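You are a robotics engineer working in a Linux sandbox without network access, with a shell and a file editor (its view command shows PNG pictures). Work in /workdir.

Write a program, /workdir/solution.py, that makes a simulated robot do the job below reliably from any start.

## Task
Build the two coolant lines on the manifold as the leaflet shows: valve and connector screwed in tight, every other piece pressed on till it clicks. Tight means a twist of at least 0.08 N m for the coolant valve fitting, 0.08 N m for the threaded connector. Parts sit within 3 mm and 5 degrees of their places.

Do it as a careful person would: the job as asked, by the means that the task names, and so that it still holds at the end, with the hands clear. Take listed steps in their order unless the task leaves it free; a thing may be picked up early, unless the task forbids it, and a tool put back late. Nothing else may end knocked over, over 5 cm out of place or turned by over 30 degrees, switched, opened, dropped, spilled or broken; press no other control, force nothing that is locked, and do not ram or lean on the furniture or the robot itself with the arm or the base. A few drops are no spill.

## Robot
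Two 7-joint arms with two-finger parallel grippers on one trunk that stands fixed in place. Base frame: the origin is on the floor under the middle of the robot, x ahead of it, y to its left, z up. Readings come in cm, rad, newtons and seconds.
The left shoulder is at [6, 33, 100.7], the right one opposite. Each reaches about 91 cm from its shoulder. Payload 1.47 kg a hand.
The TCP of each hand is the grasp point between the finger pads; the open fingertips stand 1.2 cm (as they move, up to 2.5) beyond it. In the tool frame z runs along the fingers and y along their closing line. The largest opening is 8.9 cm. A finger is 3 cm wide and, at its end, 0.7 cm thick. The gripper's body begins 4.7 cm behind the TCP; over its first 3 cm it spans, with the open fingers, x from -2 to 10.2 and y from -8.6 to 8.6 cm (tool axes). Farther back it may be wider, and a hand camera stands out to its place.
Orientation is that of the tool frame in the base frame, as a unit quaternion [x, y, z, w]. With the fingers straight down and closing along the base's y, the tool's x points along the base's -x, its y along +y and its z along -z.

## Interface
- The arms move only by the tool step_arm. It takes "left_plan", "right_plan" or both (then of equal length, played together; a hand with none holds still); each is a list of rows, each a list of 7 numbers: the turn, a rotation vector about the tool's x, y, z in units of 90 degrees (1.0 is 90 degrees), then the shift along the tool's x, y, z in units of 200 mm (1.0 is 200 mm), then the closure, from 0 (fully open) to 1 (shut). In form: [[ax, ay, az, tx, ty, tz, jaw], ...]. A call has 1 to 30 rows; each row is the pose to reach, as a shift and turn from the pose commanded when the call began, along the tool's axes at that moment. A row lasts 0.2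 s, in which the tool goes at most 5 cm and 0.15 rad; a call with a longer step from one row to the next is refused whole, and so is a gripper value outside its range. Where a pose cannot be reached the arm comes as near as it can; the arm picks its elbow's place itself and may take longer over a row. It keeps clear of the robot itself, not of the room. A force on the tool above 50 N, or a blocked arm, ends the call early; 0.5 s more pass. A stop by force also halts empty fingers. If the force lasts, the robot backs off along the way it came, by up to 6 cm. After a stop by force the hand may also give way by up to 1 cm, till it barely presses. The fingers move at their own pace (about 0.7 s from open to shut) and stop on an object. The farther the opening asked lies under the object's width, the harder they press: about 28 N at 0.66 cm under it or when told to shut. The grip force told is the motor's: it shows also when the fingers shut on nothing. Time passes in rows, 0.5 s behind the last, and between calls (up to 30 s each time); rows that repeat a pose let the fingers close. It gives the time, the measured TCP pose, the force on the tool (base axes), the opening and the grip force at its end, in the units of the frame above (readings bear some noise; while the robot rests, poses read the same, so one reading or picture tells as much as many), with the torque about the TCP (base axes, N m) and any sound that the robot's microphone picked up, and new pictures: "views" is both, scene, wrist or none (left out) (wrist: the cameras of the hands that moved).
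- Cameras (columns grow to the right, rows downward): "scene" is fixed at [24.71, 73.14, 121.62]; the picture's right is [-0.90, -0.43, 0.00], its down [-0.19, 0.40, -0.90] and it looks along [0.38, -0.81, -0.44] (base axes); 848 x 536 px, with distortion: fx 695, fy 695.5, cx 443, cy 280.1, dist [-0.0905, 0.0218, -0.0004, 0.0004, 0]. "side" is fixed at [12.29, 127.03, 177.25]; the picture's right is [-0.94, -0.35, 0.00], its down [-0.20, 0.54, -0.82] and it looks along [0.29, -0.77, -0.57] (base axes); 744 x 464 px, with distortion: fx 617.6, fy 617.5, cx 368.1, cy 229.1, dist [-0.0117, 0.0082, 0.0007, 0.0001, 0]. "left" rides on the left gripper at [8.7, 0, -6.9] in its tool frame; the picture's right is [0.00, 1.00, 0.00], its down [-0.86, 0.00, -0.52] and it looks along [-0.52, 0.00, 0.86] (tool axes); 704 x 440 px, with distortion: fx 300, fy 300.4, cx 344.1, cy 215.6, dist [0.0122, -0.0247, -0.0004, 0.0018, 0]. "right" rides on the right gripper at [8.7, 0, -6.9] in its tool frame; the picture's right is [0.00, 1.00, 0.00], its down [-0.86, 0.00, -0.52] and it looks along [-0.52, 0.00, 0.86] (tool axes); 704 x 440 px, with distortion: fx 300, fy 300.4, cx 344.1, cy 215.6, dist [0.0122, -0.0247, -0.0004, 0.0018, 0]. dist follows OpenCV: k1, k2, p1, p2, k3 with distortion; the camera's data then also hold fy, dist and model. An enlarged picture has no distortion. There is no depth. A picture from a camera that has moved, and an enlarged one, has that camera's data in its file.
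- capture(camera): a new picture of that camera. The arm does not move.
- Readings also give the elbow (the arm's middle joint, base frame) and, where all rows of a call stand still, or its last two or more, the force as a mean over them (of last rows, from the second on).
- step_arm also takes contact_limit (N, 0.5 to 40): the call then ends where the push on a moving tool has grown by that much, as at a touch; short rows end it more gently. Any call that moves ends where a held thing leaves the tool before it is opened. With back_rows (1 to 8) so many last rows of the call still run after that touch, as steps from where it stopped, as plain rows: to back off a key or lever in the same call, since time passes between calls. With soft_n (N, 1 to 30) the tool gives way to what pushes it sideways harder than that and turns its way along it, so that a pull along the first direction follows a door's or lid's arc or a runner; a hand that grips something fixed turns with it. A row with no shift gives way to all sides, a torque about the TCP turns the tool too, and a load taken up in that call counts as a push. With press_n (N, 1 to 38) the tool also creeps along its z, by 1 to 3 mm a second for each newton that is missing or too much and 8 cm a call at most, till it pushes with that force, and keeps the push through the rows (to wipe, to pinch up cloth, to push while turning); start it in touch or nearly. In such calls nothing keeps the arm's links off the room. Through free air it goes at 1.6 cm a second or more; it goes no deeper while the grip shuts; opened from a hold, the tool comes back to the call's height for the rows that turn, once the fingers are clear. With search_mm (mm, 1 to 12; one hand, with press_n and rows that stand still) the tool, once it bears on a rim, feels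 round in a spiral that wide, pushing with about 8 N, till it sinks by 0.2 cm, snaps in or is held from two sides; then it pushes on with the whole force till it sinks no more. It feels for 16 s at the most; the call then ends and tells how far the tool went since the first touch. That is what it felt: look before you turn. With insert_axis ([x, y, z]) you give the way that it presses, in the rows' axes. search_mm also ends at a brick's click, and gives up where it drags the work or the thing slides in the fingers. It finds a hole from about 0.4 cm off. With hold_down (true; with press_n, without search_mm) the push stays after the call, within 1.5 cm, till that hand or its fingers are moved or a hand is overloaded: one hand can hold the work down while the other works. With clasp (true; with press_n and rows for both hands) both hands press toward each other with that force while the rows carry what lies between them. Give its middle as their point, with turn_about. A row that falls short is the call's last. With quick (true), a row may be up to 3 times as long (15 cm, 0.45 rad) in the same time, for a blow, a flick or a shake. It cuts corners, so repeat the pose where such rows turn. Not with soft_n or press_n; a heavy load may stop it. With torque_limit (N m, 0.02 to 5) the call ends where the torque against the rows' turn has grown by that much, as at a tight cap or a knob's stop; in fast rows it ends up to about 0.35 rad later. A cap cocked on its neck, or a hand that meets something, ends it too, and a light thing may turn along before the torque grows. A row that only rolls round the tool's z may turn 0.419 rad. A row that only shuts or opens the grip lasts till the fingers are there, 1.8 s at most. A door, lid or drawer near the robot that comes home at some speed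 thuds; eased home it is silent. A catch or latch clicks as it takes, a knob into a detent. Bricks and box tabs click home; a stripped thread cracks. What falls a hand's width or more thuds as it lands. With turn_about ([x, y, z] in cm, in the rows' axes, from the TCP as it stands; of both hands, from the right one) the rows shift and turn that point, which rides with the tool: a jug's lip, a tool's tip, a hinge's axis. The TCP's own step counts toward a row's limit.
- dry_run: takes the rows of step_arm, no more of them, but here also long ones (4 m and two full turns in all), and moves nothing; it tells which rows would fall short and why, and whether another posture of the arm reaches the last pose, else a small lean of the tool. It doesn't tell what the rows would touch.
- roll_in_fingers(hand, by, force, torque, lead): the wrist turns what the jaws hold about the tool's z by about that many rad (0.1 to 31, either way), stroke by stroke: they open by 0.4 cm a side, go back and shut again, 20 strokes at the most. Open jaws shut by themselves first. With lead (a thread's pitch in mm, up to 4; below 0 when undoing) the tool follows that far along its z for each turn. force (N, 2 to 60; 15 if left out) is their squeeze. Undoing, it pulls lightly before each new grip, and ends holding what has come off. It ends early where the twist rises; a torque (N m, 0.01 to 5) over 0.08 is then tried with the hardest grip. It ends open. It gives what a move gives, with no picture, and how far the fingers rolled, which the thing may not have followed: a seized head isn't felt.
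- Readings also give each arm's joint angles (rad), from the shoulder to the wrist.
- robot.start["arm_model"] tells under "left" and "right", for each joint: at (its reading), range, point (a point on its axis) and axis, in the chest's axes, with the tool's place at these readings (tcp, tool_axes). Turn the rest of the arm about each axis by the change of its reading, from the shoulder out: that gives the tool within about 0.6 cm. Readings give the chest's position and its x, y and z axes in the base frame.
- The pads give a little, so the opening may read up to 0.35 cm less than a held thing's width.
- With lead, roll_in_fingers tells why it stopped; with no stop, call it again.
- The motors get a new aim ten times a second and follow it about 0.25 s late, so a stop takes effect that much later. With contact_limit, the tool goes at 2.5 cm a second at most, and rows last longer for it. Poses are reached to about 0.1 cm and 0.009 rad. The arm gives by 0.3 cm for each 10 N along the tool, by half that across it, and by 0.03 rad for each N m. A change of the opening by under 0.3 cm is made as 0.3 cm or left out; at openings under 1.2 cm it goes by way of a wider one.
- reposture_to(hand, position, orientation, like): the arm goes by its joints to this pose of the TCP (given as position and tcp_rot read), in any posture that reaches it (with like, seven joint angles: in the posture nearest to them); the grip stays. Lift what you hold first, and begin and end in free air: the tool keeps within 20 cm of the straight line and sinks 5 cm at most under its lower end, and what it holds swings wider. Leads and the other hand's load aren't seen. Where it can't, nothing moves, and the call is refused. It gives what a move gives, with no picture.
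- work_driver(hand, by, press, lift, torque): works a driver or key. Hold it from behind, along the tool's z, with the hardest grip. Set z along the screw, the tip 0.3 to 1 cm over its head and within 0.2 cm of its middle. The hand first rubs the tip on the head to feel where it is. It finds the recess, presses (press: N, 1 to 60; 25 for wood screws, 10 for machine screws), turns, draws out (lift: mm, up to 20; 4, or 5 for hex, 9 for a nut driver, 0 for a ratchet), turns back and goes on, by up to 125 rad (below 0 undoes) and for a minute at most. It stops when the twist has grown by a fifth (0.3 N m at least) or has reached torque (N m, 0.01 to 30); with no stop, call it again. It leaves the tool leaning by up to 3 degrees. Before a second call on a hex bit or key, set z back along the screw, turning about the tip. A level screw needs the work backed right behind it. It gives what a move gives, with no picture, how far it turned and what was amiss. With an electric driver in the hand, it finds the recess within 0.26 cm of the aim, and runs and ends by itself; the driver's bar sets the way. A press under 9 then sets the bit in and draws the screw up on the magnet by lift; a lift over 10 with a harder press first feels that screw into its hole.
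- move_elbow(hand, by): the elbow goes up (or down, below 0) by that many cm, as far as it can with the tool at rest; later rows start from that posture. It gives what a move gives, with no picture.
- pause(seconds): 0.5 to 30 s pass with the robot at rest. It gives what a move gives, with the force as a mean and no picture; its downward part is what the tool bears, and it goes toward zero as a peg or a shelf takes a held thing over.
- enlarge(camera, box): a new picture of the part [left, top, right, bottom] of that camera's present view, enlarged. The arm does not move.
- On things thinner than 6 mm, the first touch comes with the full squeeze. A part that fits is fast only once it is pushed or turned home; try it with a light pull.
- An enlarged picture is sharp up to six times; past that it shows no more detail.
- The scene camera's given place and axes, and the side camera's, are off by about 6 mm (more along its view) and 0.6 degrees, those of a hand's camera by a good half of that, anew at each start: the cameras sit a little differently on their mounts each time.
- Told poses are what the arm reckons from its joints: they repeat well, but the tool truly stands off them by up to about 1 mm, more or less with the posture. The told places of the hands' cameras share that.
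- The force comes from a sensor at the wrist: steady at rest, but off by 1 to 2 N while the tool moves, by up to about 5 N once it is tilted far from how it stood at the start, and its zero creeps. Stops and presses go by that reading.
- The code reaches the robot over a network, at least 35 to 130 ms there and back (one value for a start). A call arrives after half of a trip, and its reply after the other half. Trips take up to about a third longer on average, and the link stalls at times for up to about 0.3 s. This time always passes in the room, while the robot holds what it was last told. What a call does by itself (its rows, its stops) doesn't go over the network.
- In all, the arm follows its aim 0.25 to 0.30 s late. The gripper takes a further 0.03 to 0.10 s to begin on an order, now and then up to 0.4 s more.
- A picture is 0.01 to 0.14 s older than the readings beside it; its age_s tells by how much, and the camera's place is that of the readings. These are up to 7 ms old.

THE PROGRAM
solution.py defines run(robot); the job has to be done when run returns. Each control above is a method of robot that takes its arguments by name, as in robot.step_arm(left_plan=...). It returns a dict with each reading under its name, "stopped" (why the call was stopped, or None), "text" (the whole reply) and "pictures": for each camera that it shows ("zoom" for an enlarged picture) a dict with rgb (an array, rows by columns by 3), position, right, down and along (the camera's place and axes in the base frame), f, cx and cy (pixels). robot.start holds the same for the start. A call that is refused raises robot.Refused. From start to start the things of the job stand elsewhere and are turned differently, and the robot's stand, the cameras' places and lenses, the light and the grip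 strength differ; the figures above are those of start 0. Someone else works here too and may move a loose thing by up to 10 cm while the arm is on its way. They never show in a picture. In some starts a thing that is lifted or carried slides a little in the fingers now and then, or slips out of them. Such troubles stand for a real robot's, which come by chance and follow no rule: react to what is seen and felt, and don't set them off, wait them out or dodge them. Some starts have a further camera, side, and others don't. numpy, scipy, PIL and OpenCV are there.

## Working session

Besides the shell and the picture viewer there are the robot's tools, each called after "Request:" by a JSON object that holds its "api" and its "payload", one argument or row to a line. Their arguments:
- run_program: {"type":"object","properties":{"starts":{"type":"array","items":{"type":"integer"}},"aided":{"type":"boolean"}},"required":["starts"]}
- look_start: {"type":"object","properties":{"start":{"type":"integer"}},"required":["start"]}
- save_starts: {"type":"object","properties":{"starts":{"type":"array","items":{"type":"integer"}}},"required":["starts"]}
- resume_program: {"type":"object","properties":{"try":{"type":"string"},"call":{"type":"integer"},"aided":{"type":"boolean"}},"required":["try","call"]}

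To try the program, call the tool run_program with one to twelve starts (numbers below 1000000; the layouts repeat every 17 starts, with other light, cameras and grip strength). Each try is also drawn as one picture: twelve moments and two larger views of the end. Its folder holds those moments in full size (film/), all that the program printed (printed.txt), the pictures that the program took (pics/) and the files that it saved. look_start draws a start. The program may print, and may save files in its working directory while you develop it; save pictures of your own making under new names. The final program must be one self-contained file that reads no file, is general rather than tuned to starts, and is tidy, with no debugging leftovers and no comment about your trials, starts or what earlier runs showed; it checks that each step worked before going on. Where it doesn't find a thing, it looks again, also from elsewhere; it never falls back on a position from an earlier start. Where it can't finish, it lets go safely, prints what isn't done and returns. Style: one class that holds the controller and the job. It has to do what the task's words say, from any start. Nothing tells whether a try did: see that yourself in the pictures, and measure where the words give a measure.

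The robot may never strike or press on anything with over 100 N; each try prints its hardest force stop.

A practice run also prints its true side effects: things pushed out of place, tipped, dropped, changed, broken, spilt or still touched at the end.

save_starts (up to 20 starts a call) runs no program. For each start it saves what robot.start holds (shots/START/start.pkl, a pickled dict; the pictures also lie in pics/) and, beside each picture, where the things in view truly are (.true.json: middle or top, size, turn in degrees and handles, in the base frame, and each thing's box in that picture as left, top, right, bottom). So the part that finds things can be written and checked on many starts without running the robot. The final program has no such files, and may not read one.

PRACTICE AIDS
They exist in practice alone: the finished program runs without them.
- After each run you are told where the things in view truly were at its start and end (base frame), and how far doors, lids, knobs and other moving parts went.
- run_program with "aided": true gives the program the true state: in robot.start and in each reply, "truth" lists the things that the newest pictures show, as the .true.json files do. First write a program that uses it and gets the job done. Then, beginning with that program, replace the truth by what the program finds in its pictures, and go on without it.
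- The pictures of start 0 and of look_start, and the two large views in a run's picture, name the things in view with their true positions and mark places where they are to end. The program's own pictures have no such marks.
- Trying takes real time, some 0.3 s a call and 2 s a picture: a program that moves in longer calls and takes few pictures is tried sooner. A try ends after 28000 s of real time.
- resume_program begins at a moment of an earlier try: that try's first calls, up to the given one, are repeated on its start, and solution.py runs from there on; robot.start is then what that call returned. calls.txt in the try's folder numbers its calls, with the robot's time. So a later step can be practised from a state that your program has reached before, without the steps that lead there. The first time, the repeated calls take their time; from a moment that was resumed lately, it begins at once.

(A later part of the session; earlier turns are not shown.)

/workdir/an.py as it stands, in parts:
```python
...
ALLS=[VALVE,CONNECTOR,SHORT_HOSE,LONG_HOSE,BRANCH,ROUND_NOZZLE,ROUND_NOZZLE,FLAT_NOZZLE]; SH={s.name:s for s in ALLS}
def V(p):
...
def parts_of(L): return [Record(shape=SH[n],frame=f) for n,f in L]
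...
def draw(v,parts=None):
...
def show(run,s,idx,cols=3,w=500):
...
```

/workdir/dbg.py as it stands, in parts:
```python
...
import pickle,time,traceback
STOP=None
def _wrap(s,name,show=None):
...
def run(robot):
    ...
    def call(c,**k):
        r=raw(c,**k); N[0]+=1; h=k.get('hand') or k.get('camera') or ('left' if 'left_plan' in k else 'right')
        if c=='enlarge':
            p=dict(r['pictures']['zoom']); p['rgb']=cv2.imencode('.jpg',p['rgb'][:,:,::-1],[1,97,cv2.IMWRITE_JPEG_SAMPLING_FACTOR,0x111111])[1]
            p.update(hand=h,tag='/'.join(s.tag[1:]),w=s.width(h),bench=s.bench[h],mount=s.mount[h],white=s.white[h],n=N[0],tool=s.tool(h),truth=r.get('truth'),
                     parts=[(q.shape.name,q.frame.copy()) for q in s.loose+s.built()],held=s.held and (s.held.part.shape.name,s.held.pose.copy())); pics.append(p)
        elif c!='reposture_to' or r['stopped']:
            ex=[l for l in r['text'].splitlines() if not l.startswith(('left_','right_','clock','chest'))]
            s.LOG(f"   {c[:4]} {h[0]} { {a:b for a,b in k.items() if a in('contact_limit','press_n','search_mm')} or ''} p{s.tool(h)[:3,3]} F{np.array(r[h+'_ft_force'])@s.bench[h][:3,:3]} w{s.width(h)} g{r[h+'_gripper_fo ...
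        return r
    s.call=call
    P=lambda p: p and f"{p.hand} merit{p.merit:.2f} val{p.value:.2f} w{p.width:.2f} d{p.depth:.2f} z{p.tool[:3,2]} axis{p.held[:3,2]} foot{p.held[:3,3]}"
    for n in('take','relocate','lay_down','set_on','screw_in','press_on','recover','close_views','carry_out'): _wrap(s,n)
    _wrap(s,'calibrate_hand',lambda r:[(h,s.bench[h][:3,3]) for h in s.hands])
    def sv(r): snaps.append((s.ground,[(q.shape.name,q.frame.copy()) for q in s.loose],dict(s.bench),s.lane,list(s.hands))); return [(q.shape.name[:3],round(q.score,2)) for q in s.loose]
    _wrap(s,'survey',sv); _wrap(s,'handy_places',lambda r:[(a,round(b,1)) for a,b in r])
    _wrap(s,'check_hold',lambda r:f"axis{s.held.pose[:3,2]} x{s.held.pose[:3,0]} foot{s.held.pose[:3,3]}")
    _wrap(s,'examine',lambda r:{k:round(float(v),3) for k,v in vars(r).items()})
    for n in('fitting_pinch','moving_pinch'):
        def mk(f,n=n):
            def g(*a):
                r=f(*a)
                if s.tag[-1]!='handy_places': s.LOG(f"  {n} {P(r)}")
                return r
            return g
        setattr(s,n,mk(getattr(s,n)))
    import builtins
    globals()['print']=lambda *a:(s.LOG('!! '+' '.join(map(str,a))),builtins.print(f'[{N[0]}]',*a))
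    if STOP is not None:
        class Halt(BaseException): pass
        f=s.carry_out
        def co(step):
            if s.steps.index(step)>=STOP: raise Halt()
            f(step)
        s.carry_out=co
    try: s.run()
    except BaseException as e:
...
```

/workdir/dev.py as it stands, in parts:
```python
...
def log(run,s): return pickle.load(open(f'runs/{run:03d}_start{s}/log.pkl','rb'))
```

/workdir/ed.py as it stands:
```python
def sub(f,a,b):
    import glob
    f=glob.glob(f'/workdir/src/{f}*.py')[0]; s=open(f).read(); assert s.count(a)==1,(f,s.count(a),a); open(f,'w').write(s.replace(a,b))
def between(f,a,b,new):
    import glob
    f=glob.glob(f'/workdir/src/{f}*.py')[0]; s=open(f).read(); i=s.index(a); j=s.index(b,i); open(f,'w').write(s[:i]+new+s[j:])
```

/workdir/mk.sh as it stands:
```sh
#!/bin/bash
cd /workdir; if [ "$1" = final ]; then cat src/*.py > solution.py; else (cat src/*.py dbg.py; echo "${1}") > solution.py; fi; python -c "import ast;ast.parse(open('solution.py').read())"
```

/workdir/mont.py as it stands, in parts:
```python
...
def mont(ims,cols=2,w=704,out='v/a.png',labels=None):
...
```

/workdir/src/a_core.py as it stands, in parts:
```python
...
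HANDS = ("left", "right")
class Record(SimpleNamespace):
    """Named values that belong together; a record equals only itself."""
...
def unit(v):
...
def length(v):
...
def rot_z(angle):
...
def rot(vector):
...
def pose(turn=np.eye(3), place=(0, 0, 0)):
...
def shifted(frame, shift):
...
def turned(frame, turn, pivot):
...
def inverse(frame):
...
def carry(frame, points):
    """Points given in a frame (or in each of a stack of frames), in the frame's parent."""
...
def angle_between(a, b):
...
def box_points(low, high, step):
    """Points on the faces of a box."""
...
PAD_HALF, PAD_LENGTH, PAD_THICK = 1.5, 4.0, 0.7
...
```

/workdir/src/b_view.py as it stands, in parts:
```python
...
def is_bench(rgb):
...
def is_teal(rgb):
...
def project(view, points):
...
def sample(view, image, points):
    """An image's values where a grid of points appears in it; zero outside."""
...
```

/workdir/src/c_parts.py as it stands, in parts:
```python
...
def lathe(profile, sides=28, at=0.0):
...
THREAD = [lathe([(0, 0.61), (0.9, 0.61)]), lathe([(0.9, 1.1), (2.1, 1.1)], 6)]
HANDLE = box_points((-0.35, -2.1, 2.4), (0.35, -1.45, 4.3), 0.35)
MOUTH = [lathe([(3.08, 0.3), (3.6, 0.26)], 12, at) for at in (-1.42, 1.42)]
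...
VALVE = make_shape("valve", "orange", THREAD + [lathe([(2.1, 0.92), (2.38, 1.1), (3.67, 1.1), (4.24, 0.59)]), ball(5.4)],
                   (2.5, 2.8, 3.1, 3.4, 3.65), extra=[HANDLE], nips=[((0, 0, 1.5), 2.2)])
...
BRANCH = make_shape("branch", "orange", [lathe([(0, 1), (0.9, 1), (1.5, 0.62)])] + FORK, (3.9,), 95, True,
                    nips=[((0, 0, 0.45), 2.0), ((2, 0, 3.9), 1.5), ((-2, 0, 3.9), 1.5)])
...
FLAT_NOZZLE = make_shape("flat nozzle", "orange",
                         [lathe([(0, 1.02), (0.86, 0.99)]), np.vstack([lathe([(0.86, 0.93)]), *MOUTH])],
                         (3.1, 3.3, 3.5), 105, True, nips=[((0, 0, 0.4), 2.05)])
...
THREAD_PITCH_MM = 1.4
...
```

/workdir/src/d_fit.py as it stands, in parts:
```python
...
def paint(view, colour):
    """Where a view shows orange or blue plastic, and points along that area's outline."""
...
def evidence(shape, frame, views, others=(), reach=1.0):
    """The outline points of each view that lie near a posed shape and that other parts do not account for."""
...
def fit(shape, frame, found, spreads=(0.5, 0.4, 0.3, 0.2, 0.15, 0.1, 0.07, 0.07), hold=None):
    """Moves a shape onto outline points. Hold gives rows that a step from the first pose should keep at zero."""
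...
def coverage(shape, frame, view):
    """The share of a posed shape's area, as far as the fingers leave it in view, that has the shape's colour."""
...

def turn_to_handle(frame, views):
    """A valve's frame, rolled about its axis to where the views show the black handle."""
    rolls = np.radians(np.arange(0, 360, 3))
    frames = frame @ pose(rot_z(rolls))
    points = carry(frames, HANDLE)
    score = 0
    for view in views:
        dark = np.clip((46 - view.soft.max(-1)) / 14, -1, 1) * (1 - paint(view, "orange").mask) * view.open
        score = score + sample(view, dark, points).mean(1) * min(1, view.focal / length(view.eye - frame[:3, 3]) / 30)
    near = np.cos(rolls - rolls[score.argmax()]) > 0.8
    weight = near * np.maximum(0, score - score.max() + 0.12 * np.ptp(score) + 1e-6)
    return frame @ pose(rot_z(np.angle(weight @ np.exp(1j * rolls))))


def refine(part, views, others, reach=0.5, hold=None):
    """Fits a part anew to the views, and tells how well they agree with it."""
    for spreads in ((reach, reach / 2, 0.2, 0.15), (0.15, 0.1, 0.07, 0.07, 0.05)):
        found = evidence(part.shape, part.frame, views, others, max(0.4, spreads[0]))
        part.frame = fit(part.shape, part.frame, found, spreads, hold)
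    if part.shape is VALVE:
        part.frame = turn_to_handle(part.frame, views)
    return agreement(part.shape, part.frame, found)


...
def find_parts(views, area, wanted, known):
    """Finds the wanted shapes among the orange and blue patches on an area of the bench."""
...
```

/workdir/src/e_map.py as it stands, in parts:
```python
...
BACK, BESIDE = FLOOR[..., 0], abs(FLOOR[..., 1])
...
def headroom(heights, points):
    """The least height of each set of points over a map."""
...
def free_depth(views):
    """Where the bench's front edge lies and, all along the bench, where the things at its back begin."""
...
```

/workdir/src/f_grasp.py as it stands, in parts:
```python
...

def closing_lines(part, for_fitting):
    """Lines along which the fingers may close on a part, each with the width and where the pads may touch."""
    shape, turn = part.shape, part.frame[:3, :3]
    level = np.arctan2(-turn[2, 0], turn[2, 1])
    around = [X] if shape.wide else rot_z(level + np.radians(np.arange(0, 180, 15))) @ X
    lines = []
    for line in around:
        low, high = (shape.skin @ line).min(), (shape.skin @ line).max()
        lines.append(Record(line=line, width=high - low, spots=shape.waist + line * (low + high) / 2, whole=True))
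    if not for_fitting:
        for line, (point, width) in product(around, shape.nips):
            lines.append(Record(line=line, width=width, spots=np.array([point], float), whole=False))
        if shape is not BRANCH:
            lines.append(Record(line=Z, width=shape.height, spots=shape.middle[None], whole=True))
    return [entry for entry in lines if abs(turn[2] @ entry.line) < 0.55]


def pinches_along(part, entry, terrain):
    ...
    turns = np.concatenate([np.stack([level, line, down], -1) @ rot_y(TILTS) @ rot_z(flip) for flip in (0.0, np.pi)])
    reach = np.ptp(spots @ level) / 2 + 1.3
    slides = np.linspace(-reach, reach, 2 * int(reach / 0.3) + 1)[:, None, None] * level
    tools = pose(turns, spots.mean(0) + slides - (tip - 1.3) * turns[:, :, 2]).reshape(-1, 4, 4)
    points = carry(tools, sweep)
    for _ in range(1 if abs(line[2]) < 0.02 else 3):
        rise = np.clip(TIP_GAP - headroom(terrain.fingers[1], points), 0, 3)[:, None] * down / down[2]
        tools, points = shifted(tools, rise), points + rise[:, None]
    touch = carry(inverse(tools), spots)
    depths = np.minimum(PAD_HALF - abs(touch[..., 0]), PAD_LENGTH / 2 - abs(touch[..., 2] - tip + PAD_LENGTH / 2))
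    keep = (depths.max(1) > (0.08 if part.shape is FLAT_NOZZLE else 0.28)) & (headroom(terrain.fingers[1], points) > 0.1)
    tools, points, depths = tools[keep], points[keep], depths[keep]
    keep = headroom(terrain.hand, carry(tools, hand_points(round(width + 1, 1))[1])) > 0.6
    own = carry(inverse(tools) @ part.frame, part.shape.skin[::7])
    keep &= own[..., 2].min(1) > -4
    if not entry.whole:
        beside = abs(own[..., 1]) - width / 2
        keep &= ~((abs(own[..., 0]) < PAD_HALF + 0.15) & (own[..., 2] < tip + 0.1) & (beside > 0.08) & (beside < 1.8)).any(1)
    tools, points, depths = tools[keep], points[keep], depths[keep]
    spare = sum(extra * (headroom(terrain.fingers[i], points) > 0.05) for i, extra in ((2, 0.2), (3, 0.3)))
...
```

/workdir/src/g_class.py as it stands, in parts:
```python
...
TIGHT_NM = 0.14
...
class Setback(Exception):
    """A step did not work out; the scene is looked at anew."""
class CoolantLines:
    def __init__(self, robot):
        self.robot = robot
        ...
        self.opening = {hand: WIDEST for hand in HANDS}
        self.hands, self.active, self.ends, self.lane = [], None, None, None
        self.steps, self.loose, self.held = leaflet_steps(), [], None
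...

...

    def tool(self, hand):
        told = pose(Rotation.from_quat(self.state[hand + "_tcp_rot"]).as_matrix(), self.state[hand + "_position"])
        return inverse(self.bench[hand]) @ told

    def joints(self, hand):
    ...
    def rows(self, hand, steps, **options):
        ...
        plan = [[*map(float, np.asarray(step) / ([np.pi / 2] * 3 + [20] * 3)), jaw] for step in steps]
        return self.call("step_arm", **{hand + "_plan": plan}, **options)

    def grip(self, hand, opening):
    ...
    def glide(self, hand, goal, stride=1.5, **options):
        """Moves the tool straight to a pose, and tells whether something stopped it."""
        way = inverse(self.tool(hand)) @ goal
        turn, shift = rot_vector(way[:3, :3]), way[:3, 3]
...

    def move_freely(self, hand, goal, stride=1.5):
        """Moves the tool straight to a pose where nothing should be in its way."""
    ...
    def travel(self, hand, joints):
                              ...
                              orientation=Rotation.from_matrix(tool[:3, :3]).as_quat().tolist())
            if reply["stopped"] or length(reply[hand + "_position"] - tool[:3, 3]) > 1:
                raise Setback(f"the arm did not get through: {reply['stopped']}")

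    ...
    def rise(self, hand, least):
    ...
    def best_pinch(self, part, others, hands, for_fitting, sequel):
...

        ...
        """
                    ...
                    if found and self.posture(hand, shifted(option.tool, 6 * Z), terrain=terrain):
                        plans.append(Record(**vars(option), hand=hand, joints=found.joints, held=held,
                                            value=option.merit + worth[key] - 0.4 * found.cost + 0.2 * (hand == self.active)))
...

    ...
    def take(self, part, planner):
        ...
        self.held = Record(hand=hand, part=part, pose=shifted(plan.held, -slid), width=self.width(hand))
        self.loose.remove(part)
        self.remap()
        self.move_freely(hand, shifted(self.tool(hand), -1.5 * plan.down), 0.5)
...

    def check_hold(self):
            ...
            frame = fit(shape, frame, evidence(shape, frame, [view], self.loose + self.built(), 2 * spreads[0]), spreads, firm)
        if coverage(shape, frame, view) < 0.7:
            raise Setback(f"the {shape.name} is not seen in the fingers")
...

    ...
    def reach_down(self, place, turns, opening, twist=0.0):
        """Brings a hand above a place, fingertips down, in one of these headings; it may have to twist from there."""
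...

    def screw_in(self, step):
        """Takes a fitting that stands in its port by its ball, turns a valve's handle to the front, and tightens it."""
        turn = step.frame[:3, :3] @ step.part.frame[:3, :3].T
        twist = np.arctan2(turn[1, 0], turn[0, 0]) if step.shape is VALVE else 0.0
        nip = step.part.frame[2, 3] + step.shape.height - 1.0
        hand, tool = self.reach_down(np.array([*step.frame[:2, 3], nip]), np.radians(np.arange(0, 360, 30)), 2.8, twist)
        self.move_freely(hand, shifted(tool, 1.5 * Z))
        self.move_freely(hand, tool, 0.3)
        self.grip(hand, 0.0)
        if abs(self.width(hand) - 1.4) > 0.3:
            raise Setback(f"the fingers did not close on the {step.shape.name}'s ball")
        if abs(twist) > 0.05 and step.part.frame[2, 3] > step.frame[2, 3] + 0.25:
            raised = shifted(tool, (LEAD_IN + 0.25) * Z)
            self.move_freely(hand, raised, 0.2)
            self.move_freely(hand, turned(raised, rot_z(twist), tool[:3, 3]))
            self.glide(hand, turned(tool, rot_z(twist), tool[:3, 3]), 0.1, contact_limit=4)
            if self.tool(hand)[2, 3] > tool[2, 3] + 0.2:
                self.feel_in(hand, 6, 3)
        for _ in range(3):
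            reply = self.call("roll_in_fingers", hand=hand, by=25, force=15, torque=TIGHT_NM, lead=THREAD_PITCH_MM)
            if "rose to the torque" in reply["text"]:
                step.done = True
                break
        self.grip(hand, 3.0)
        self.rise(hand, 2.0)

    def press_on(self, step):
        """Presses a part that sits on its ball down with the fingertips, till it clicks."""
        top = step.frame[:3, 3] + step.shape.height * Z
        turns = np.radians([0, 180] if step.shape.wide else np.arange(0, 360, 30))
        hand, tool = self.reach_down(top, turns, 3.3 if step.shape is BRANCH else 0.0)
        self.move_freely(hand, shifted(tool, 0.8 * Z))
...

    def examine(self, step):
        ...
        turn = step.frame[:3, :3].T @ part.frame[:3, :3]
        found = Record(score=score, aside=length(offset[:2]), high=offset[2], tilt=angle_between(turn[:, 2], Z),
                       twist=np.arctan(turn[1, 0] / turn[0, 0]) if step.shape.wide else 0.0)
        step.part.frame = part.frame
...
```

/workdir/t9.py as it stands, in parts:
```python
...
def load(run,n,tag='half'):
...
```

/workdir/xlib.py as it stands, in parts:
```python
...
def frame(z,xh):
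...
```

Request:
{"api": "run_program", "payload": {
  "starts": [2]
}}

```text
start 2: the program ran to its end; ended at 574 s after 383 calls; force stops 0; side effects: cl valve is still touched; picture: runs/022_start2/film.png
truly, at the start (base frame, cm): coolant valve fitting middle [74.0, 21.5, 72.9], turned -178.0 degrees; threaded connector middle [56.1, -3.8, 73.0], turned -156.0 degrees; short hose piece middle [62.5, -9.6, 73.0], turned -134.0 degrees; two-way branch middle [67.1, 5.6, 73.2], turned -179.0 degrees; round nozzle middle [50.4, -7.4, 72.8], turned -168.0 degrees; round nozzle middle [60.7, -21.9, 73.8], turned 33.0 degrees; long hose piece middle [74.2, -14.6, 73.0], turned -159.0 degrees; flat nozzle middle [71.9, -7.4, 72.8], turned 49.0 degrees; knurled chuck nut middle [58.2, 36.7, 74.3], turned -90.0 degrees; hose board middle [62.0, 22.7, 73.0], turned -90.0 degrees; depth stop middle [64.8, 36.7, 74.5], turned -90.0 degrees; chuck parts board middle [64.0, 36.7, 73.2], turned -90.0 degrees; long steel blank middle [70.6, 36.7, 77.2], turned -90.0 degrees; hose board middle [60.0, -20.5, 73.0], turned -93.0 degrees
truly, at the end (base frame, cm): coolant valve fitting middle [34.3, -33.0, 99.6], turned 142.0 degrees; threaded connector middle [56.1, -3.8, 73.0], turned -156.0 degrees; short hose piece middle [62.5, -9.6, 73.0], turned -134.0 degrees; two-way branch middle [67.1, 5.6, 73.2], turned -179.0 degrees; round nozzle middle [50.4, -7.4, 72.8], turned -168.0 degrees; round nozzle middle [60.7, -21.9, 73.8], turned 33.0 degrees; long hose piece middle [74.2, -14.6, 73.0], turned -159.0 degrees; flat nozzle middle [71.9, -7.4, 72.8], turned 49.0 degrees; knurled chuck nut middle [58.2, 36.7, 74.3], turned -90.0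 degrees; spares box middle [62.0, -37.8, 74.2], turned 4.0 degrees; hose board middle [60.0, -20.5, 73.0], turned -93.0 degrees; depth stop middle [64.8, 36.7, 74.5], turned -90.0 degrees; hose board middle [62.0, 22.7, 73.0], turned -90.0 degrees; chuck parts board middle [64.0, 36.7, 73.2], turned -90.0 degrees; spares box middle [63.0, -46.8, 74.2], turned -3.0 degrees; long steel blank middle [70.6, 36.7, 77.2], turned -90.0 degrees
[93] Setback: the valve is not seen in the fingers.
[188] Setback: the valve is not seen in the fingers.
[253] Setback: the valve is not seen in the fingers.
[315] Setback: the valve is not seen in the fingers.
[379] Setback: the valve is not seen in the fingers.
[380] Setback: reposture_to was refused: it found no way there; nothing moved.
[382] Not done: valve, connector, short hose, branch, round nozzle, round nozzle, long hose, flat nozzle
calls 382 clock 574 cpu 128
```

```bash
cd /workdir && awk -F'[][]' '$2>=60 && $2<=102' runs/022_start2/trace.txt | cut -c1-210 | grep -v 'w8.8' | head -50; python an.py 22 2; python - <<'E'
from an import *
P=log(22,2)['pics']; idx=[i for i,p in enumerate(P) if 'take' in p['tag']]; show(22,2,idx[:4]+[i for i in idx if 'check' in P[i]['tag']][1:3])
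E
```

```text
[78] < survey  [('bra', 0.92), ('fla', 0.86), ('rou', 0.94), ('rou', 0.94), ('val', 0.75), ('con', 0.87), ('lon', 0.79), ('sho', 0.82)] cpu19.0
[78] > carry_out valve
[78] > take valve
[78]   fitting_pinch left merit2.51 val3.24 w2.45 d0.54 z[ 0.   -0.17 -0.98] axis[ 0.98  0.   -0.18] foot[-3.52 -0.13  2.57]
[78] > close_views left
[84]   fitting_pinch left merit2.26 val3.20 w3.02 d0.44 z[ 0.01 -0.17 -0.98] axis[ 0.98  0.   -0.18] foot[-3.5   0.41  2.68]
[87]    step l  p[12.03 22.67  8.56] F[ 0.1 -0.1 -0.1] w4.22 g0.1 left joints allow a turn about the tool's z of: [5.061, -1.571]
[88]    step l {'contact_limit': 8} p[12.02 22.55  5.21] F[-0.2 -0.  -0.1] w4.22 g0.1 left joints allow a turn about the tool's z of: [5.061, -1.571]
[89]    step l {'contact_limit': 3} p[12.06 22.59  3.14] F[-0.2 -0.2 -0.2] w4.22 g0.1 left joints allow a turn about the tool's z of: [5.061, -1.571]
[90]    step l  p[12.19 22.63  3.48] F[ 0.6 -0.2  5.5] w2.21 g27.8 left joints allow a turn about the tool's z of: [5.061, -1.571]
[91]    step l {'contact_limit': 8} p[12.04 22.6   4.62] F[ 0.1 -0.1 -0.6] w2.21 g28.1 left joints allow a turn about the tool's z of: [5.061, -1.571]
[92]    step l {'contact_limit': 8} p[12.   22.63  8.14] F[-0.2 -0.1 -0.4] w2.21 g27.5 left joints allow a turn about the tool's z of: [5.061, -1.571]
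[92] > check_hold 
[93] !! Setback: the valve is not seen in the fingers.
[93] > recover 
[94]    step l  p[12.05 22.63  9.17] F[ 0.  -0.4 -0.4] w2.21 g27.8 left joints allow a turn about the tool's z of: [5.061, -1.571]
[94] > lay_down 
[96]    step l {'contact_limit': 8} p[11.45 13.27  5.11] F[-0.1 -0.  -0.3] w2.21 g27.5 left joints allow a turn about the tool's z of: [5.061, -1.571]
[97]    step l {'contact_limit': 2.5} p[11.38 13.04  3.81] F[-0.1 -0.1 -0.2] w2.21 g27.9 left joints allow a turn about the tool's z of: [5.061, -1.571]
[98]    step l  p[11.38 13.04  3.81] F[ 0.1 -0.3 -0.2] w3.07 g0.2 left joints allow a turn about the tool's z of: [5.061, -1.571]
[99]    step l {'contact_limit': 8} p[11.34 13.08  8.24] F[ 0.1 -0.1 -0.2] w3.07 g0.0 left joints allow a turn about the tool's z of: [5.061, -1.571]
[100]    step l {'contact_limit': 15} p[11.35 13.04  9.17] F[-0.2 -0.4 -0.3] w3.07 g0.0 left joints allow a turn about the tool's z of: [5.061, -1.571]
[100] > survey 
32:c82:close_ 33:c84:close_ 34:c86:take 35:c93:check_ 36:c104:survey 37:c105:survey 38:c108:survey 39:c109:survey 40:c112:survey 41:c113:survey 42:c116:survey 43:c117:survey 44:c120:survey 45:c121:survey 46:c125:survey 47:c126:survey 48:c129:survey 49:c130:survey 50:c133:survey 51:c134:survey 52:c139:survey 53:c140:survey 54:c146:close_ 55:c148:close_ 56:c154:close_ 57:c157:close_ 58:c159:take 59:c166:check_ 60:c177:close_ 61:c179:close_ 62:c181:take 63:c188:check_ 64:c202:survey 65:c203:survey 66:c208:survey 67:c209:survey 68:c212:survey 69:c213:survey 70:c216:survey 71:c217:survey 72:c220:survey 73:c221:survey 74:c225:survey 75:c226:survey 76:c229:survey 77:c230:survey 78:c233:survey 79:c234:survey 80:c237:survey 81:c238:survey 82:c242:close_ 83:c244:close_ 84:c246:take 85:c253:check_ 86:c264:survey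 87:c265:survey 88:c269:survey 89:c270:survey 90:c273:survey 91:c274:survey 92:c277:survey 93:c278:survey 94:c281:survey 95:c282:survey 96:c286:survey 97:c287:survey 98:c290:survey 99:c291:survey 100:c294:survey 101:c295:survey 102:c298:survey 103:c299:survey 104:c304:close_ 105:c306:close_ 106:c308:take 107:c315:check_ 108:c328:survey 109:c329:survey 110:c333:survey 111:c334:survey 112:c337:survey 113:c338:survey 114:c341:survey 115:c342:survey 116:c345:survey 117:c346:survey 118:c350:survey 119:c351:survey 120:c354:survey 121:c355:survey 122:c358:survey 123:c359:survey 124:c362:survey 125:c363:survey 126:c368:close_ 127:c370:close_ 128:c372:take 129:c379:check_
```

View /workdir/v/a.png

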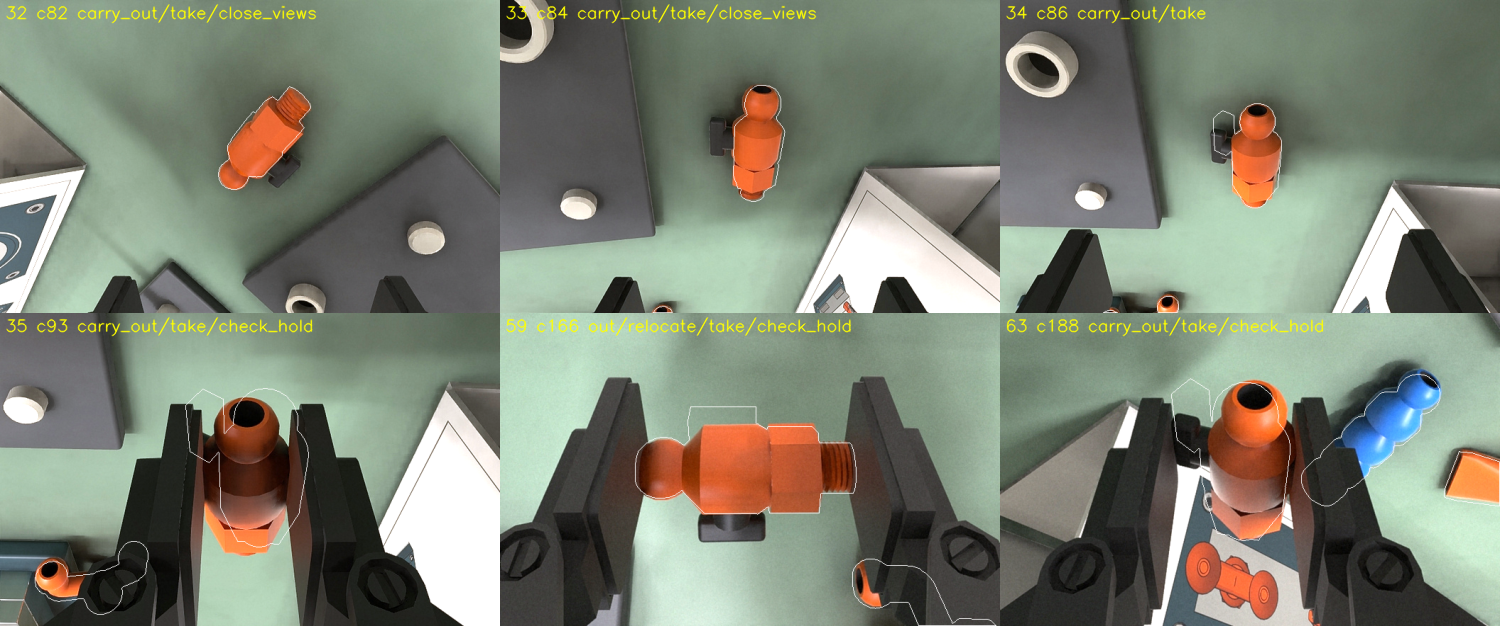

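```bash
cd /workdir && python - <<'E'
from ed import *
between('d','def turn_to_handle','def refine','''def turn_to_handle(frame, views):
    """A valve's frame, rolled about its axis to where the views show the black handle."""
    rolls = np.radians(np.arange(0, 360, 3))
    frames = frame @ pose(rot_z(rolls))
    points, middle = carry(frames, HANDLE), carry(frame, HANDLE.mean(0) * Z)
    score = 5 * np.minimum(0, points[..., 2].min(1) + 0.15)
    for view in views:
        light, orange = view.soft.mean(-1), paint(view, "orange").mask
        around = carry(frame, lathe([(height, 2.9) for height in (1.5, 3.3, 5.1)]))[None]
        plain = (sample(view, orange, around) < 0.1) & (sample(view, view.open, around) > 0.9)
        if plain.sum() > 30:
            level = min(0.85 * np.median(sample(view, light, around)[plain]), 70)
            dark = np.clip((1 - light / level) / 0.15, -1, 1) * (1 - orange)
            dark[is_bench(view.soft) | is_teal(view.soft)] = -1
            in_front = ((points - middle) @ unit(view.eye - middle) > 0.3).astype(float)
            seen = sample(view, dark * view.open, points) - in_front * sample(view, orange * view.open, points)
            score = score + seen.mean(1) * min(1, view.focal / length(view.eye - middle) / 30)
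    near = np.cos(rolls - rolls[score.argmax()]) > 0.8
    weight = near * np.maximum(0, score - score.max() + 0.1 * (score.max() - np.median(score)) + 1e-6)
    return frame @ pose(rot_z(np.angle(weight @ np.exp(1j * rolls))))


''')
sub('d','''    for spreads in ((reach, reach / 2, 0.2, 0.15), (0.15, 0.1, 0.07, 0.07, 0.05)):
        found = evidence(part.shape, part.frame, views, others, max(0.4, spreads[0]))
        part.frame = fit(part.shape, part.frame, found, spreads, hold)
    if part.shape is VALVE:
        part.frame = turn_to_handle(part.frame, views)
''','''    for spreads in ((reach, reach / 2, 0.2, 0.15), (0.15, 0.1, 0.07, 0.07, 0.05)):
        found = evidence(part.shape, part.frame, views, others, max(0.4, spreads[0]))
        part.frame = fit(part.shape, part.frame, found, spreads, hold)
        if part.shape is VALVE:
            part.frame = turn_to_handle(part.frame, views)
''')
E
cat > t11.py <<'E'
from an import *
import t9
def crop(v,p,r=4):
    im=draw(v,[p]); c=carry(p.frame,p.shape.middle); k=r*v.focal/carry(v.to_camera,c)[2]; u=project(v,c); z=130/k
    return cv2.warpAffine(im,np.array([[z,0,130-z*u[0]],[0,z,130-z*u[1]]]),(260,260),flags=cv2.INTER_CUBIC)
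def ins(v,p): u=project(v,carry(p.frame,p.shape.middle)); return 30<u[0]<674 and 30<u[1]<412
if __name__=='__main__':
  ims=[]; P=log(22,2)['pics']
  for idx in ([32,33],[54,55],[56,57],[60,61],[82,83],[104,105],[126,127]):
    Vs=[V(P[i]) for i in idx]; L=parts_of(P[idx[0]]['parts']); p=[q for q in L if q.shape is VALVE][0]
    sc=refine(p,Vs,[q for q in L if q is not p]); print(idx,round(sc,2),carry(p.frame,VALVE.middle),'handle',-p.frame[:3,1]); 
    if len(ims)<8: ims+=[crop(v,p) for v in Vs]
  for n in (0,6,10,11):
    Vs=t9.load(20,n); f,b=free_depth(Vs); L=find_parts(Vs,(BACK>f-2)&(BACK<b+1)&(BESIDE<48),ALLS,[]); p=[q for q in L if q.shape is VALVE][0]; print(n,round(p.score,2),-p.frame[:3,1]); ims+=[crop(v,p) for v in Vs if ins(v,p)][:1]
  mont(ims,6,260)
E
python t11.py
```

```text
[32, 33] 0.84 [12.481 21.417  1.059] handle [-0.93  -0.026 -0.366]
[54, 55] 0.87 [11.411 11.726  1.084] handle [-0.911 -0.036 -0.412]
[56, 57] 0.67 [11.441 11.647  1.162] handle [-0.994 -0.045 -0.103]
[60, 61] 0.83 [ 11.997 -22.515   1.145] handle [ 0.652 -0.649 -0.391]
[82, 83] 0.88 [ 11.404 -22.292   1.206] handle [ 0.628 -0.627 -0.46 ]
[104, 105] 0.83 [ 11.181 -22.245   1.218] handle [ 0.616 -0.634 -0.467]
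[126, 127] 0.79 [ 10.895 -21.911   1.152] handle [ 0.635 -0.678 -0.37 ]
0 0.77 [-0.764 -0.462 -0.451]
6 0.83 [-0.112 -0.952 -0.286]
10 0.79 [-0.129  0.809 -0.573]
11 0.78 [ 0.005 -0.853 -0.523]
```

View /workdir/v/a.png

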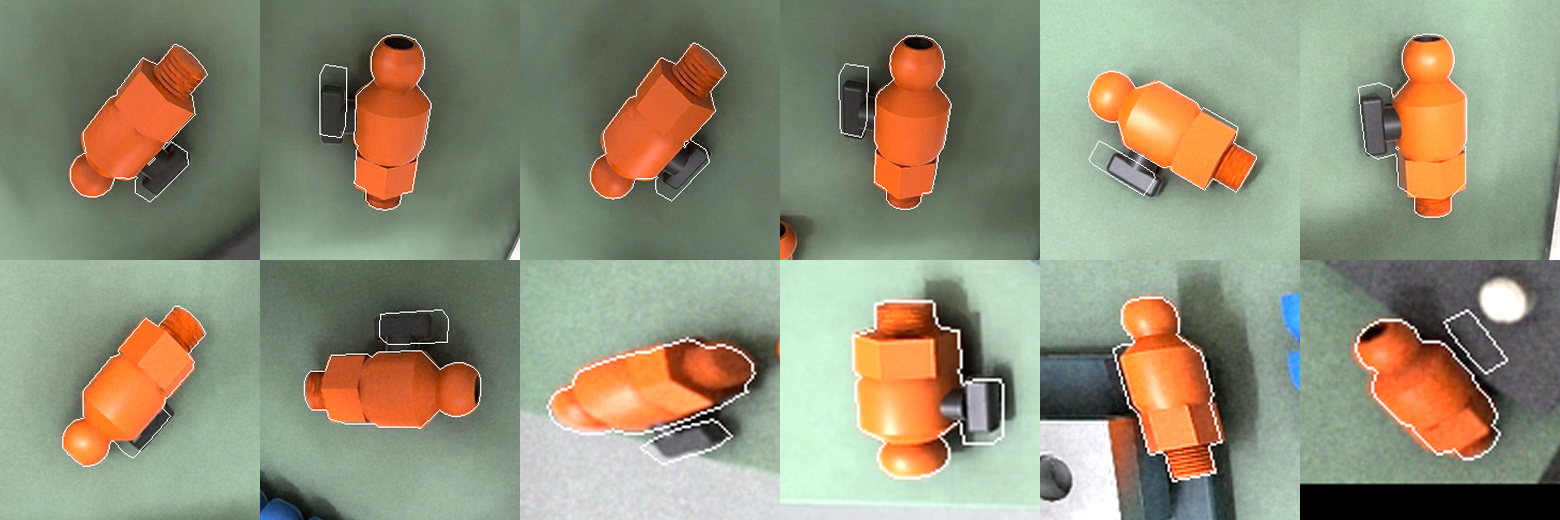

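```bash
cd /workdir && python - <<'E'
from ed import *
sub('c','box_points((-0.35, -2.1, 2.4), (0.35, -1.45, 4.3), 0.35)','box_points((-0.35, -2.1, 2.25), (0.35, -1.45, 3.9), 0.35)')
between('f','        lines.append(Record(line=line, width=high - low','    return [entry for','''        spots = facing = shape.waist + line * (low + high) / 2
        if shape is VALVE and high - low > 2.45:
            facing = HANDLE[abs(HANDLE @ line) > abs(HANDLE @ line).max() - 0.02]
        lines.append(Record(line=line, width=high - low, spots=spots, facing=facing, whole=True))
    if not for_fitting:
        for line, (point, width) in product(around, shape.nips):
            spots = np.array([point], float)
            lines.append(Record(line=line, width=width, spots=spots, facing=spots, whole=False))
        if shape is not BRANCH:
            lines.append(Record(line=Z, width=shape.height, spots=shape.middle[None], facing=shape.middle[None], whole=True))
''')
sub('f','each with the width and where the pads may touch."""','each with the width and where the two pads may touch."""')
between('f','    touch = carry(inverse(tools), spots)','    keep = headroom(terrain.hand','''    depths, facing = (pad_depth(carry(inverse(tools) @ part.frame, touch), tip) for touch in (entry.spots, entry.facing))
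    depths = np.minimum(depths, facing.max(1, keepdims=True))
    keep = (depths.max(1) > (0.08 if part.shape is FLAT_NOZZLE else 0.28)) & (headroom(terrain.fingers[1], points) > 0.1)
    tools, points, depths = tools[keep], points[keep], depths[keep]
''')
sub('f','def closing_lines(','''def pad_depth(points, tip):
    """How far points in the tool frame lie inside the edge of the pads."""
    return np.minimum(PAD_HALF - abs(points[..., 0]), PAD_LENGTH / 2 - abs(points[..., 2] - tip + PAD_LENGTH / 2))


def closing_lines(''')
sub('g','''        return self.call("step_arm", **{hand + "_plan": plan}, **options)
''','''        reply = self.call("step_arm", **{hand + "_plan": plan}, **options)
        self.aim[hand] = self.aim[hand] @ pose(rot(steps[-1][:3]), steps[-1][3:])
        if reply["stopped"] or "press_n" in options or length((self.aim[hand] - self.told(hand))[:3, 3]) > 1.5:
            self.aim[hand] = self.told(hand)
        return reply
''')
sub('g','''    def tool(self, hand):
        told = pose(Rotation.from_quat(self.state[hand + "_tcp_rot"]).as_matrix(), self.state[hand + "_position"])
        return inverse(self.bench[hand]) @ told
''','''    def told(self, hand):
        return pose(Rotation.from_quat(self.state[hand + "_tcp_rot"]).as_matrix(), self.state[hand + "_position"])

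    def tool(self, hand):
        return inverse(self.bench[hand]) @ self.told(hand)
''')
sub('g','way = inverse(self.tool(hand)) @ goal','way = inverse(self.aim[hand]) @ self.bench[hand] @ goal')
sub('g','''        self.hands, self.active''','''        self.aim = {hand: self.told(hand) for hand in HANDS}
        self.hands, self.active''')
sub('g','''            if reply["stopped"] or length(reply[hand + "_position"] - tool[:3, 3]) > 1:
''','''            self.aim[hand] = tool
            if reply["stopped"] or length(reply[hand + "_position"] - tool[:3, 3]) > 1:
                self.aim[hand] = self.told(hand)
''')
sub('g','''        self.loose.remove(part)
''','''        if part.shape is VALVE and plan.fitting:
            self.held.pose[1, 3] = np.sign(self.held.pose[1, 1]) * (self.held.width / 2 - 1.08)
        self.loose.remove(part)
''')
sub('g','joints=found.joints, held=held,','joints=found.joints, held=held, fitting=for_fitting,')
sub('g','''        if coverage(shape, frame, view) < 0.7:''','''        if coverage(shape, frame, view) < 0.35:''')
s=open('dbg.py').read()
s=s.replace("if not l.startswith(('left_','right_','clock','chest'))]","if not l.startswith(('left','right','clock','chest'))]")
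s=s.replace('''    s.call=call
''','''    s.call=call
    rr=s.rows
    def rows(h,steps,**o):
        r=rr(h,steps,**o); e=inverse(s.bench[h])@s.aim[h]; lines[-1]+=f" aim-p{(e-s.tool(h))[:3,3]}"; return r
    s.rows=rows
''').replace('''        r=raw(c,**k); N[0]+=1;''','''        N[0]+=1
        try: r=raw(c,**k)
        except Setback:
            s.LOG(f"refused {c} {k} from {s.joints(k.get('hand','left'))}"); raise
        pass;''').replace("pass; h=","h=")
s=s.replace("    if STOP is not None:","    globals()['ATTEMPTS']=TRIES\n    if STOP is not None:").replace("STOP=None","STOP=None; TRIES=6")
open('dbg.py','w').write(s)
E
cat > tr.sh <<'E'
#!/bin/bash
# tr.sh run start from to [filter]
awk -F'[][]' -v a=$3 -v b=$4 '$2>=a && $2<=b' /workdir/runs/$(printf %03d $1)_start$2/trace.txt | grep -v 'w8.8\|> close_views\|> check_hold' | sed "s/'contact_limit': /cl/; s/    step/ s/; s/  */ /g; s/\[ /[/g; s/ \]/]/g" | grep -E "${5:-.}" | cut -c1-${6:-200}
E
chmod +x tr.sh; ./mk.sh 'STOP=3;TRIES=1'
```

```text
(no output)
```

Request:
{"api": "run_program", "payload": {
  "starts": [2]
}}

```text
start 2: the program ran to its end; ended at 247 s after 133 calls; force stops 0; side effects: none; picture: runs/023_start2/film.png
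truly, at the start (base frame, cm): coolant valve fitting middle [74.0, 21.5, 72.9], turned -178.0 degrees; threaded connector middle [56.1, -3.8, 73.0], turned -156.0 degrees; short hose piece middle [62.5, -9.6, 73.0], turned -134.0 degrees; two-way branch middle [67.1, 5.6, 73.2], turned -179.0 degrees; round nozzle middle [50.4, -7.4, 72.8], turned -168.0 degrees; round nozzle middle [60.7, -21.9, 73.8], turned 33.0 degrees; long hose piece middle [74.2, -14.6, 73.0], turned -159.0 degrees; flat nozzle middle [71.9, -7.4, 72.8], turned 49.0 degrees; knurled chuck nut middle [58.2, 36.7, 74.3], turned -90.0 degrees; hose board middle [62.0, 22.7, 73.0], turned -90.0 degrees; depth stop middle [64.8, 36.7, 74.5], turned -90.0 degrees; chuck parts board middle [64.0, 36.7, 73.2], turned -90.0 degrees; long steel blank middle [70.6, 36.7, 77.2], turned -90.0 degrees; hose board middle [60.0, -20.5, 73.0], turned -93.0 degrees
truly, at the end (base frame, cm): coolant valve fitting middle [68.2, 2.8, 72.9], turned 26.0 degrees; threaded connector middle [56.1, -3.8, 73.0], turned -156.0 degrees; short hose piece middle [62.5, -9.6, 73.0], turned -134.0 degrees; two-way branch middle [68.5, 6.7, 72.9], turned -166.0 degrees; round nozzle middle [50.4, -7.4, 72.8], turned -168.0 degrees; round nozzle middle [60.7, -21.9, 73.8], turned 33.0 degrees; long hose piece middle [74.2, -14.6, 73.0], turned -159.0 degrees; flat nozzle middle [71.9, -7.4, 72.8], turned 49.0 degrees; knurled chuck nut middle [58.2, 36.7, 74.3], turned -90.0 degrees; spares box middle [62.0, -37.8, 74.2], turned 4.0 degrees; hose board middle [60.0, -20.5, 73.0], turned -93.0 degrees; depth stop middle [64.8, 36.7, 74.5], turned -90.0 degrees; hose board middle [62.0, 22.7, 73.0], turned -90.0 degrees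; chuck parts board middle [64.0, 36.7, 73.2], turned -90.0 degrees; spares box middle [63.0, -46.8, 74.2], turned -3.0 degrees; long steel blank middle [70.6, 36.7, 77.2], turned -90.0 degrees
[131] Setback: the valve does not stand in its place.
[133] Not done: valve, connector, short hose, branch, round nozzle, round nozzle, long hose, flat nozzle
calls 133 clock 247 cpu 33
```

```bash
cd /workdir && ./tr.sh 23 2 79 400
```

```text
[84] fitting_pinch left merit2.03 val2.98 w3.15 d0.35 z[0. -0.17 -0.98] axis[0.98 0. -0.18] foot[-2.94 0.48 2.25]
[88] s l p[11.97 21.99 8.33] F[-0.1 -0.3 -0.3] w4.32 g0.1 aim-p[-0.07 0.01 -0.01]
[89] s l {cl8} p[11.89 22. 4.99] F[-0.2 -0.5 0.] w4.32 g0.1 aim-p[0.01 -0. 0.03]
[90] s l {cl3} p[11.91 22.02 2.84] F[-0.2 -0.4 -0.1] w4.32 g0.1 aim-p[-0.01 -0.02 -0.02]
[91] s l p[11.91 22.03 2.83] F[-0.2 -0.5 -0.1] w3.17 g27.9 aim-p[-0.01 -0.03 -0.01]
[92] s l {cl8} p[11.93 22.02 4.33] F[-0.2 -0.3 -0.3] w3.17 g28.0 aim-p[-0.02 0.01 0.]
[93] s l {cl8} p[11.95 22.06 7.81] F[0.1 -0.1 -0.4] w3.17 g27.4 aim-p[-0.02 -0.04 0.02]
[94] < check_hold axis[0.98 -0.01 -0.17] x[-0.16 -0.41 -0.9] foot[-2.91 0.54 2.3] cpu0.1
[94] > set_on valve
[99] s l {cl8} p[-1.72 4.27 8.82] F[-0.2 0.3 1.] w3.17 g27.4 aim-p[0.02 0.02 0.04]
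[100] < check_hold axis[0.98 -0. -0.18] x[-0.16 -0.41 -0.9] foot[-3. 0.41 2.21] cpu0.1
[101] s l {cl8} p[-1.64 4.15 8.24] F[-0.2 0.3 0.7] w3.17 g28.1 aim-p[0.04 0.01 0.]
[102] s l {cl8} p[-1.65 4.14 7.7] F[-0.1 0.3 0.9] w3.17 g27.6 aim-p[0.05 0.02 0.04]
[103] s l {cl4} p[-1.67 4.13 6.65] F[-0.3 -0.3 0.8] w3.17 g28.4 stopped in row 15 (left hand): the force on the tool changed by as much as was asked; the commanded pose now lies on the row's line, as 
[104] s l p[-1.58 4.2 6.62] F[-0.1 0.4 0.6] w4.03 g0.0 aim-p[-0.09 -0.07 0.03]
[105] s l {cl8} p[-1.5 4.21 12.1] F[-0.3 0.3 0.6] w4.03 g0.0 aim-p[-0.08 -0.01 0.01]
[105] > examine valve
[112] < examine valve {'score': 0.591, 'aside': 0.037, 'high': 0.503, 'tilt': 0.005, 'twist': 0.0} cpu0.6
[112] > screw_in valve
[114] s l p[-0.02 3.6 13.04] F[0. -0.1 -0.3] w2.77 g0.0 aim-p[0.02 -0. 0.01]
[115] s l {cl8} p[0. 3.65 11.53] F[0.2 -0.3 0.1] w2.77 g0.0 aim-p[-0. -0.05 0.02]
[116] s l {cl8} p[-0.02 3.63 10.04] F[0.1 -0.3 0.] w2.77 g0.1 aim-p[0.02 -0.03 0.01]
[117] s l p[-0.06 3.6 10.06] F[-1.7 -0.81 0.1] w1.49 g27.9 aim-p[0.06 -0. -0.01]
[118] s l {cl8} p[-0.02 3.62 10.8] F[0.1 -0.1 -0.3] w1.49 g27.9 aim-p[0.02 -0.02 0.]
[119] s l {cl8} p[0.03 3.67 10.81] F[0.4 -0.3 -0.3] w1.49 g27.4 aim-p[-0.03 -0.07 -0.01]
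[120] s l {cl4} p[0. 3.63 10.52] F[-0. 0.1 0.3] w1.49 g28.2 stopped in row 8 (left hand): the force on the tool changed by as much as was asked; the commanded pose now lies on the row's line, as far a
[121] s l {'press_n': 6, 'search_mm': 3} p[-0.13 3.45 10.24] F[0. -0.6 5.4] w1.49 g28.1 the left tool went since the first touch: [-0.18, -0.15, -0.28] aim-p[0. 0. 0.]
[122] roll l p[-0.25 3.59 9.99] F[0. -0.3 -0.2] w0.0 g22.7 fingers rolled: 4.363 strokes: 2 stopped: the grip shut on nothing
[123] roll l p[-0.25 3.59 9.99] F[0.1 -0.4 -0.2] w0.0 g22.3 fingers rolled: 0.0 strokes: 0 stopped: the jaws are shut, and hold nothing
[124] roll l p[-0.25 3.58 9.99] F[0. -0.5 -0.1] w0.0 g22.7 fingers rolled: 0.0 strokes: 0 stopped: the jaws are shut, and hold nothing
[125] s l p[-0.25 3.59 9.99] F[0. -0.2 -0.4] w3.0 g0.1 aim-p[0.12 -0.14 0.25]
[126] s l {cl8} p[-0.14 3.66 12.59] F[0. -0.4 -0.2] w3.0 g0.2 aim-p[-0.11 -0.07 0.27]
[126] > examine valve
[131] !! Setback: the valve does not stand in its place.
[133] !! Not done: valve, connector, short hose, branch, round nozzle, round nozzle, long hose, flat nozzle
```

```bash
cd /workdir && grep -m1 'stopped in row 15' runs/023_start2/trace.txt | cut -c60-; python - <<'E'
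from ed import *
between('g','    def screw_in(','    def press_on','''    def screw_in(self, step):
        """Takes a fitting that stands in its port by its ball and tightens it.

        The thread takes a whole number of turns, so a valve is first turned backward till its handle is in front.
        """
        turn = step.frame[:3, :3] @ step.part.frame[:3, :3].T
        twist = np.arctan2(turn[1, 0], turn[0, 0])
        fresh = step.part.frame[2, 3] > step.frame[2, 3] + 0.3
        twist = twist % (2 * np.pi) if step.shape is VALVE and fresh and abs(twist) > 0.05 else 0.0
        strokes = int(np.ceil(twist / 2.0))
        stroke, nip = twist / max(strokes, 1), step.part.frame[2, 3] + step.shape.height - 1.25
        hand, tool = self.reach_down(np.array([*step.frame[:2, 3], nip]), np.radians(np.arange(0, 360, 30)), 2.8, stroke)
        self.move_freely(hand, shifted(tool, 1.5 * Z))
        self.move_freely(hand, tool, 0.3)
        for left in range(strokes, -1, -1):
            self.grip(hand, 0.0)
            if abs(self.width(hand) - 1.45) > 0.25:
                raise Setback(f"the fingers did not close on the {step.shape.name}'s ball")
            if left:
                self.glide(hand, turned(tool, rot_z(stroke), tool[:3, 3]))
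                self.grip(hand, 2.5)
                self.glide(hand, tool)
        for _ in range(3):
            reply = self.call("roll_in_fingers", hand=hand, by=25, force=15, torque=TIGHT_NM, lead=THREAD_PITCH_MM)
            self.aim[hand], step.done = self.told(hand), "rose to the torque" in reply["text"]
            if step.done or self.width(hand) < 1:
                break
        self.grip(hand, 3.0)
        self.rise(hand, 2.0)

''')
sub('g','''        found = Record(score=score, aside=length(offset[:2]), high=offset[2], tilt=angle_between(turn[:, 2], Z),
                       twist=np.arctan(turn[1, 0] / turn[0, 0]) if step.shape.wide else 0.0)''','''        found = Record(score=score, aside=length(offset[:2]), high=offset[2], tilt=angle_between(turn[:, 2], Z),
                       twist=np.arctan(turn[1, 0] / turn[0, 0]))''')
s=open('dbg.py').read()
s=s.replace("{' '.join(ex)[:230]}","{' '.join(ex).replace('the force on the tool changed by as much as was asked','TOUCH').split('; the commanded pose')[0][:230]} {' '.join(l for l in ex if 'heard' in l)}")
open('dbg.py','w').write(s)
E
./mk.sh 'STOP=8;TRIES=1'
```

```text
[-0.3 -0.3  0.8] w3.17 g28.4 stopped in row 15 (left hand): the force on the tool changed by as much as was asked; the commanded pose now lies on the row's line, as far along as the tool got aim-p[0. 0. 0.]
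```

Request:
{"api": "run_program", "payload": {
  "starts": [2]
}}

```text
start 2: the program ran to its end; ended at 541 s after 230 calls; force stops 0; side effects: cl short is still touched; picture: runs/024_start2/film.png
truly, at the start (base frame, cm): coolant valve fitting middle [74.0, 21.5, 72.9], turned -178.0 degrees; threaded connector middle [56.1, -3.8, 73.0], turned -156.0 degrees; short hose piece middle [62.5, -9.6, 73.0], turned -134.0 degrees; two-way branch middle [67.1, 5.6, 73.2], turned -179.0 degrees; round nozzle middle [50.4, -7.4, 72.8], turned -168.0 degrees; round nozzle middle [60.7, -21.9, 73.8], turned 33.0 degrees; long hose piece middle [74.2, -14.6, 73.0], turned -159.0 degrees; flat nozzle middle [71.9, -7.4, 72.8], turned 49.0 degrees; knurled chuck nut middle [58.2, 36.7, 74.3], turned -90.0 degrees; hose board middle [62.0, 22.7, 73.0], turned -90.0 degrees; depth stop middle [64.8, 36.7, 74.5], turned -90.0 degrees; chuck parts board middle [64.0, 36.7, 73.2], turned -90.0 degrees; long steel blank middle [70.6, 36.7, 77.2], turned -90.0 degrees; hose board middle [60.0, -20.5, 73.0], turned -93.0 degrees
truly, at the end (base frame, cm): coolant valve fitting middle [62.1, 4.3, 77.4], turned 164.0 degrees; threaded connector middle [62.0, -3.4, 76.5], turned 75.0 degrees; short hose piece middle [35.7, -33.0, 100.3], turned 93.0 degrees; two-way branch middle [67.1, 5.6, 73.2], turned -179.0 degrees; round nozzle middle [50.4, -7.4, 72.8], turned -168.0 degrees; round nozzle middle [60.7, -21.9, 73.8], turned 33.0 degrees; long hose piece middle [74.2, -14.6, 73.0], turned -159.0 degrees; flat nozzle middle [71.9, -7.4, 72.8], turned 49.0 degrees; knurled chuck nut middle [58.2, 36.7, 74.3], turned -90.0 degrees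; spares box middle [62.0, -37.8, 74.2], turned 4.0 degrees; hose board middle [60.0, -20.5, 73.0], turned -93.0 degrees; depth stop middle [64.8, 36.7, 74.5], turned -90.0 degrees; hose board middle [62.0, 22.7, 73.0], turned -90.0 degrees; chuck parts board middle [64.0, 36.7, 73.2], turned -90.0 degrees; spares box middle [63.0, -46.8, 74.2], turned -3.0 degrees; long steel blank middle [70.6, 36.7, 77.2], turned -90.0 degrees
[225] Setback: the short hose has slid in the fingers.
[230] Not done: short hose, branch, round nozzle, round nozzle, long hose, flat nozzle
calls 230 clock 541 cpu 40
```

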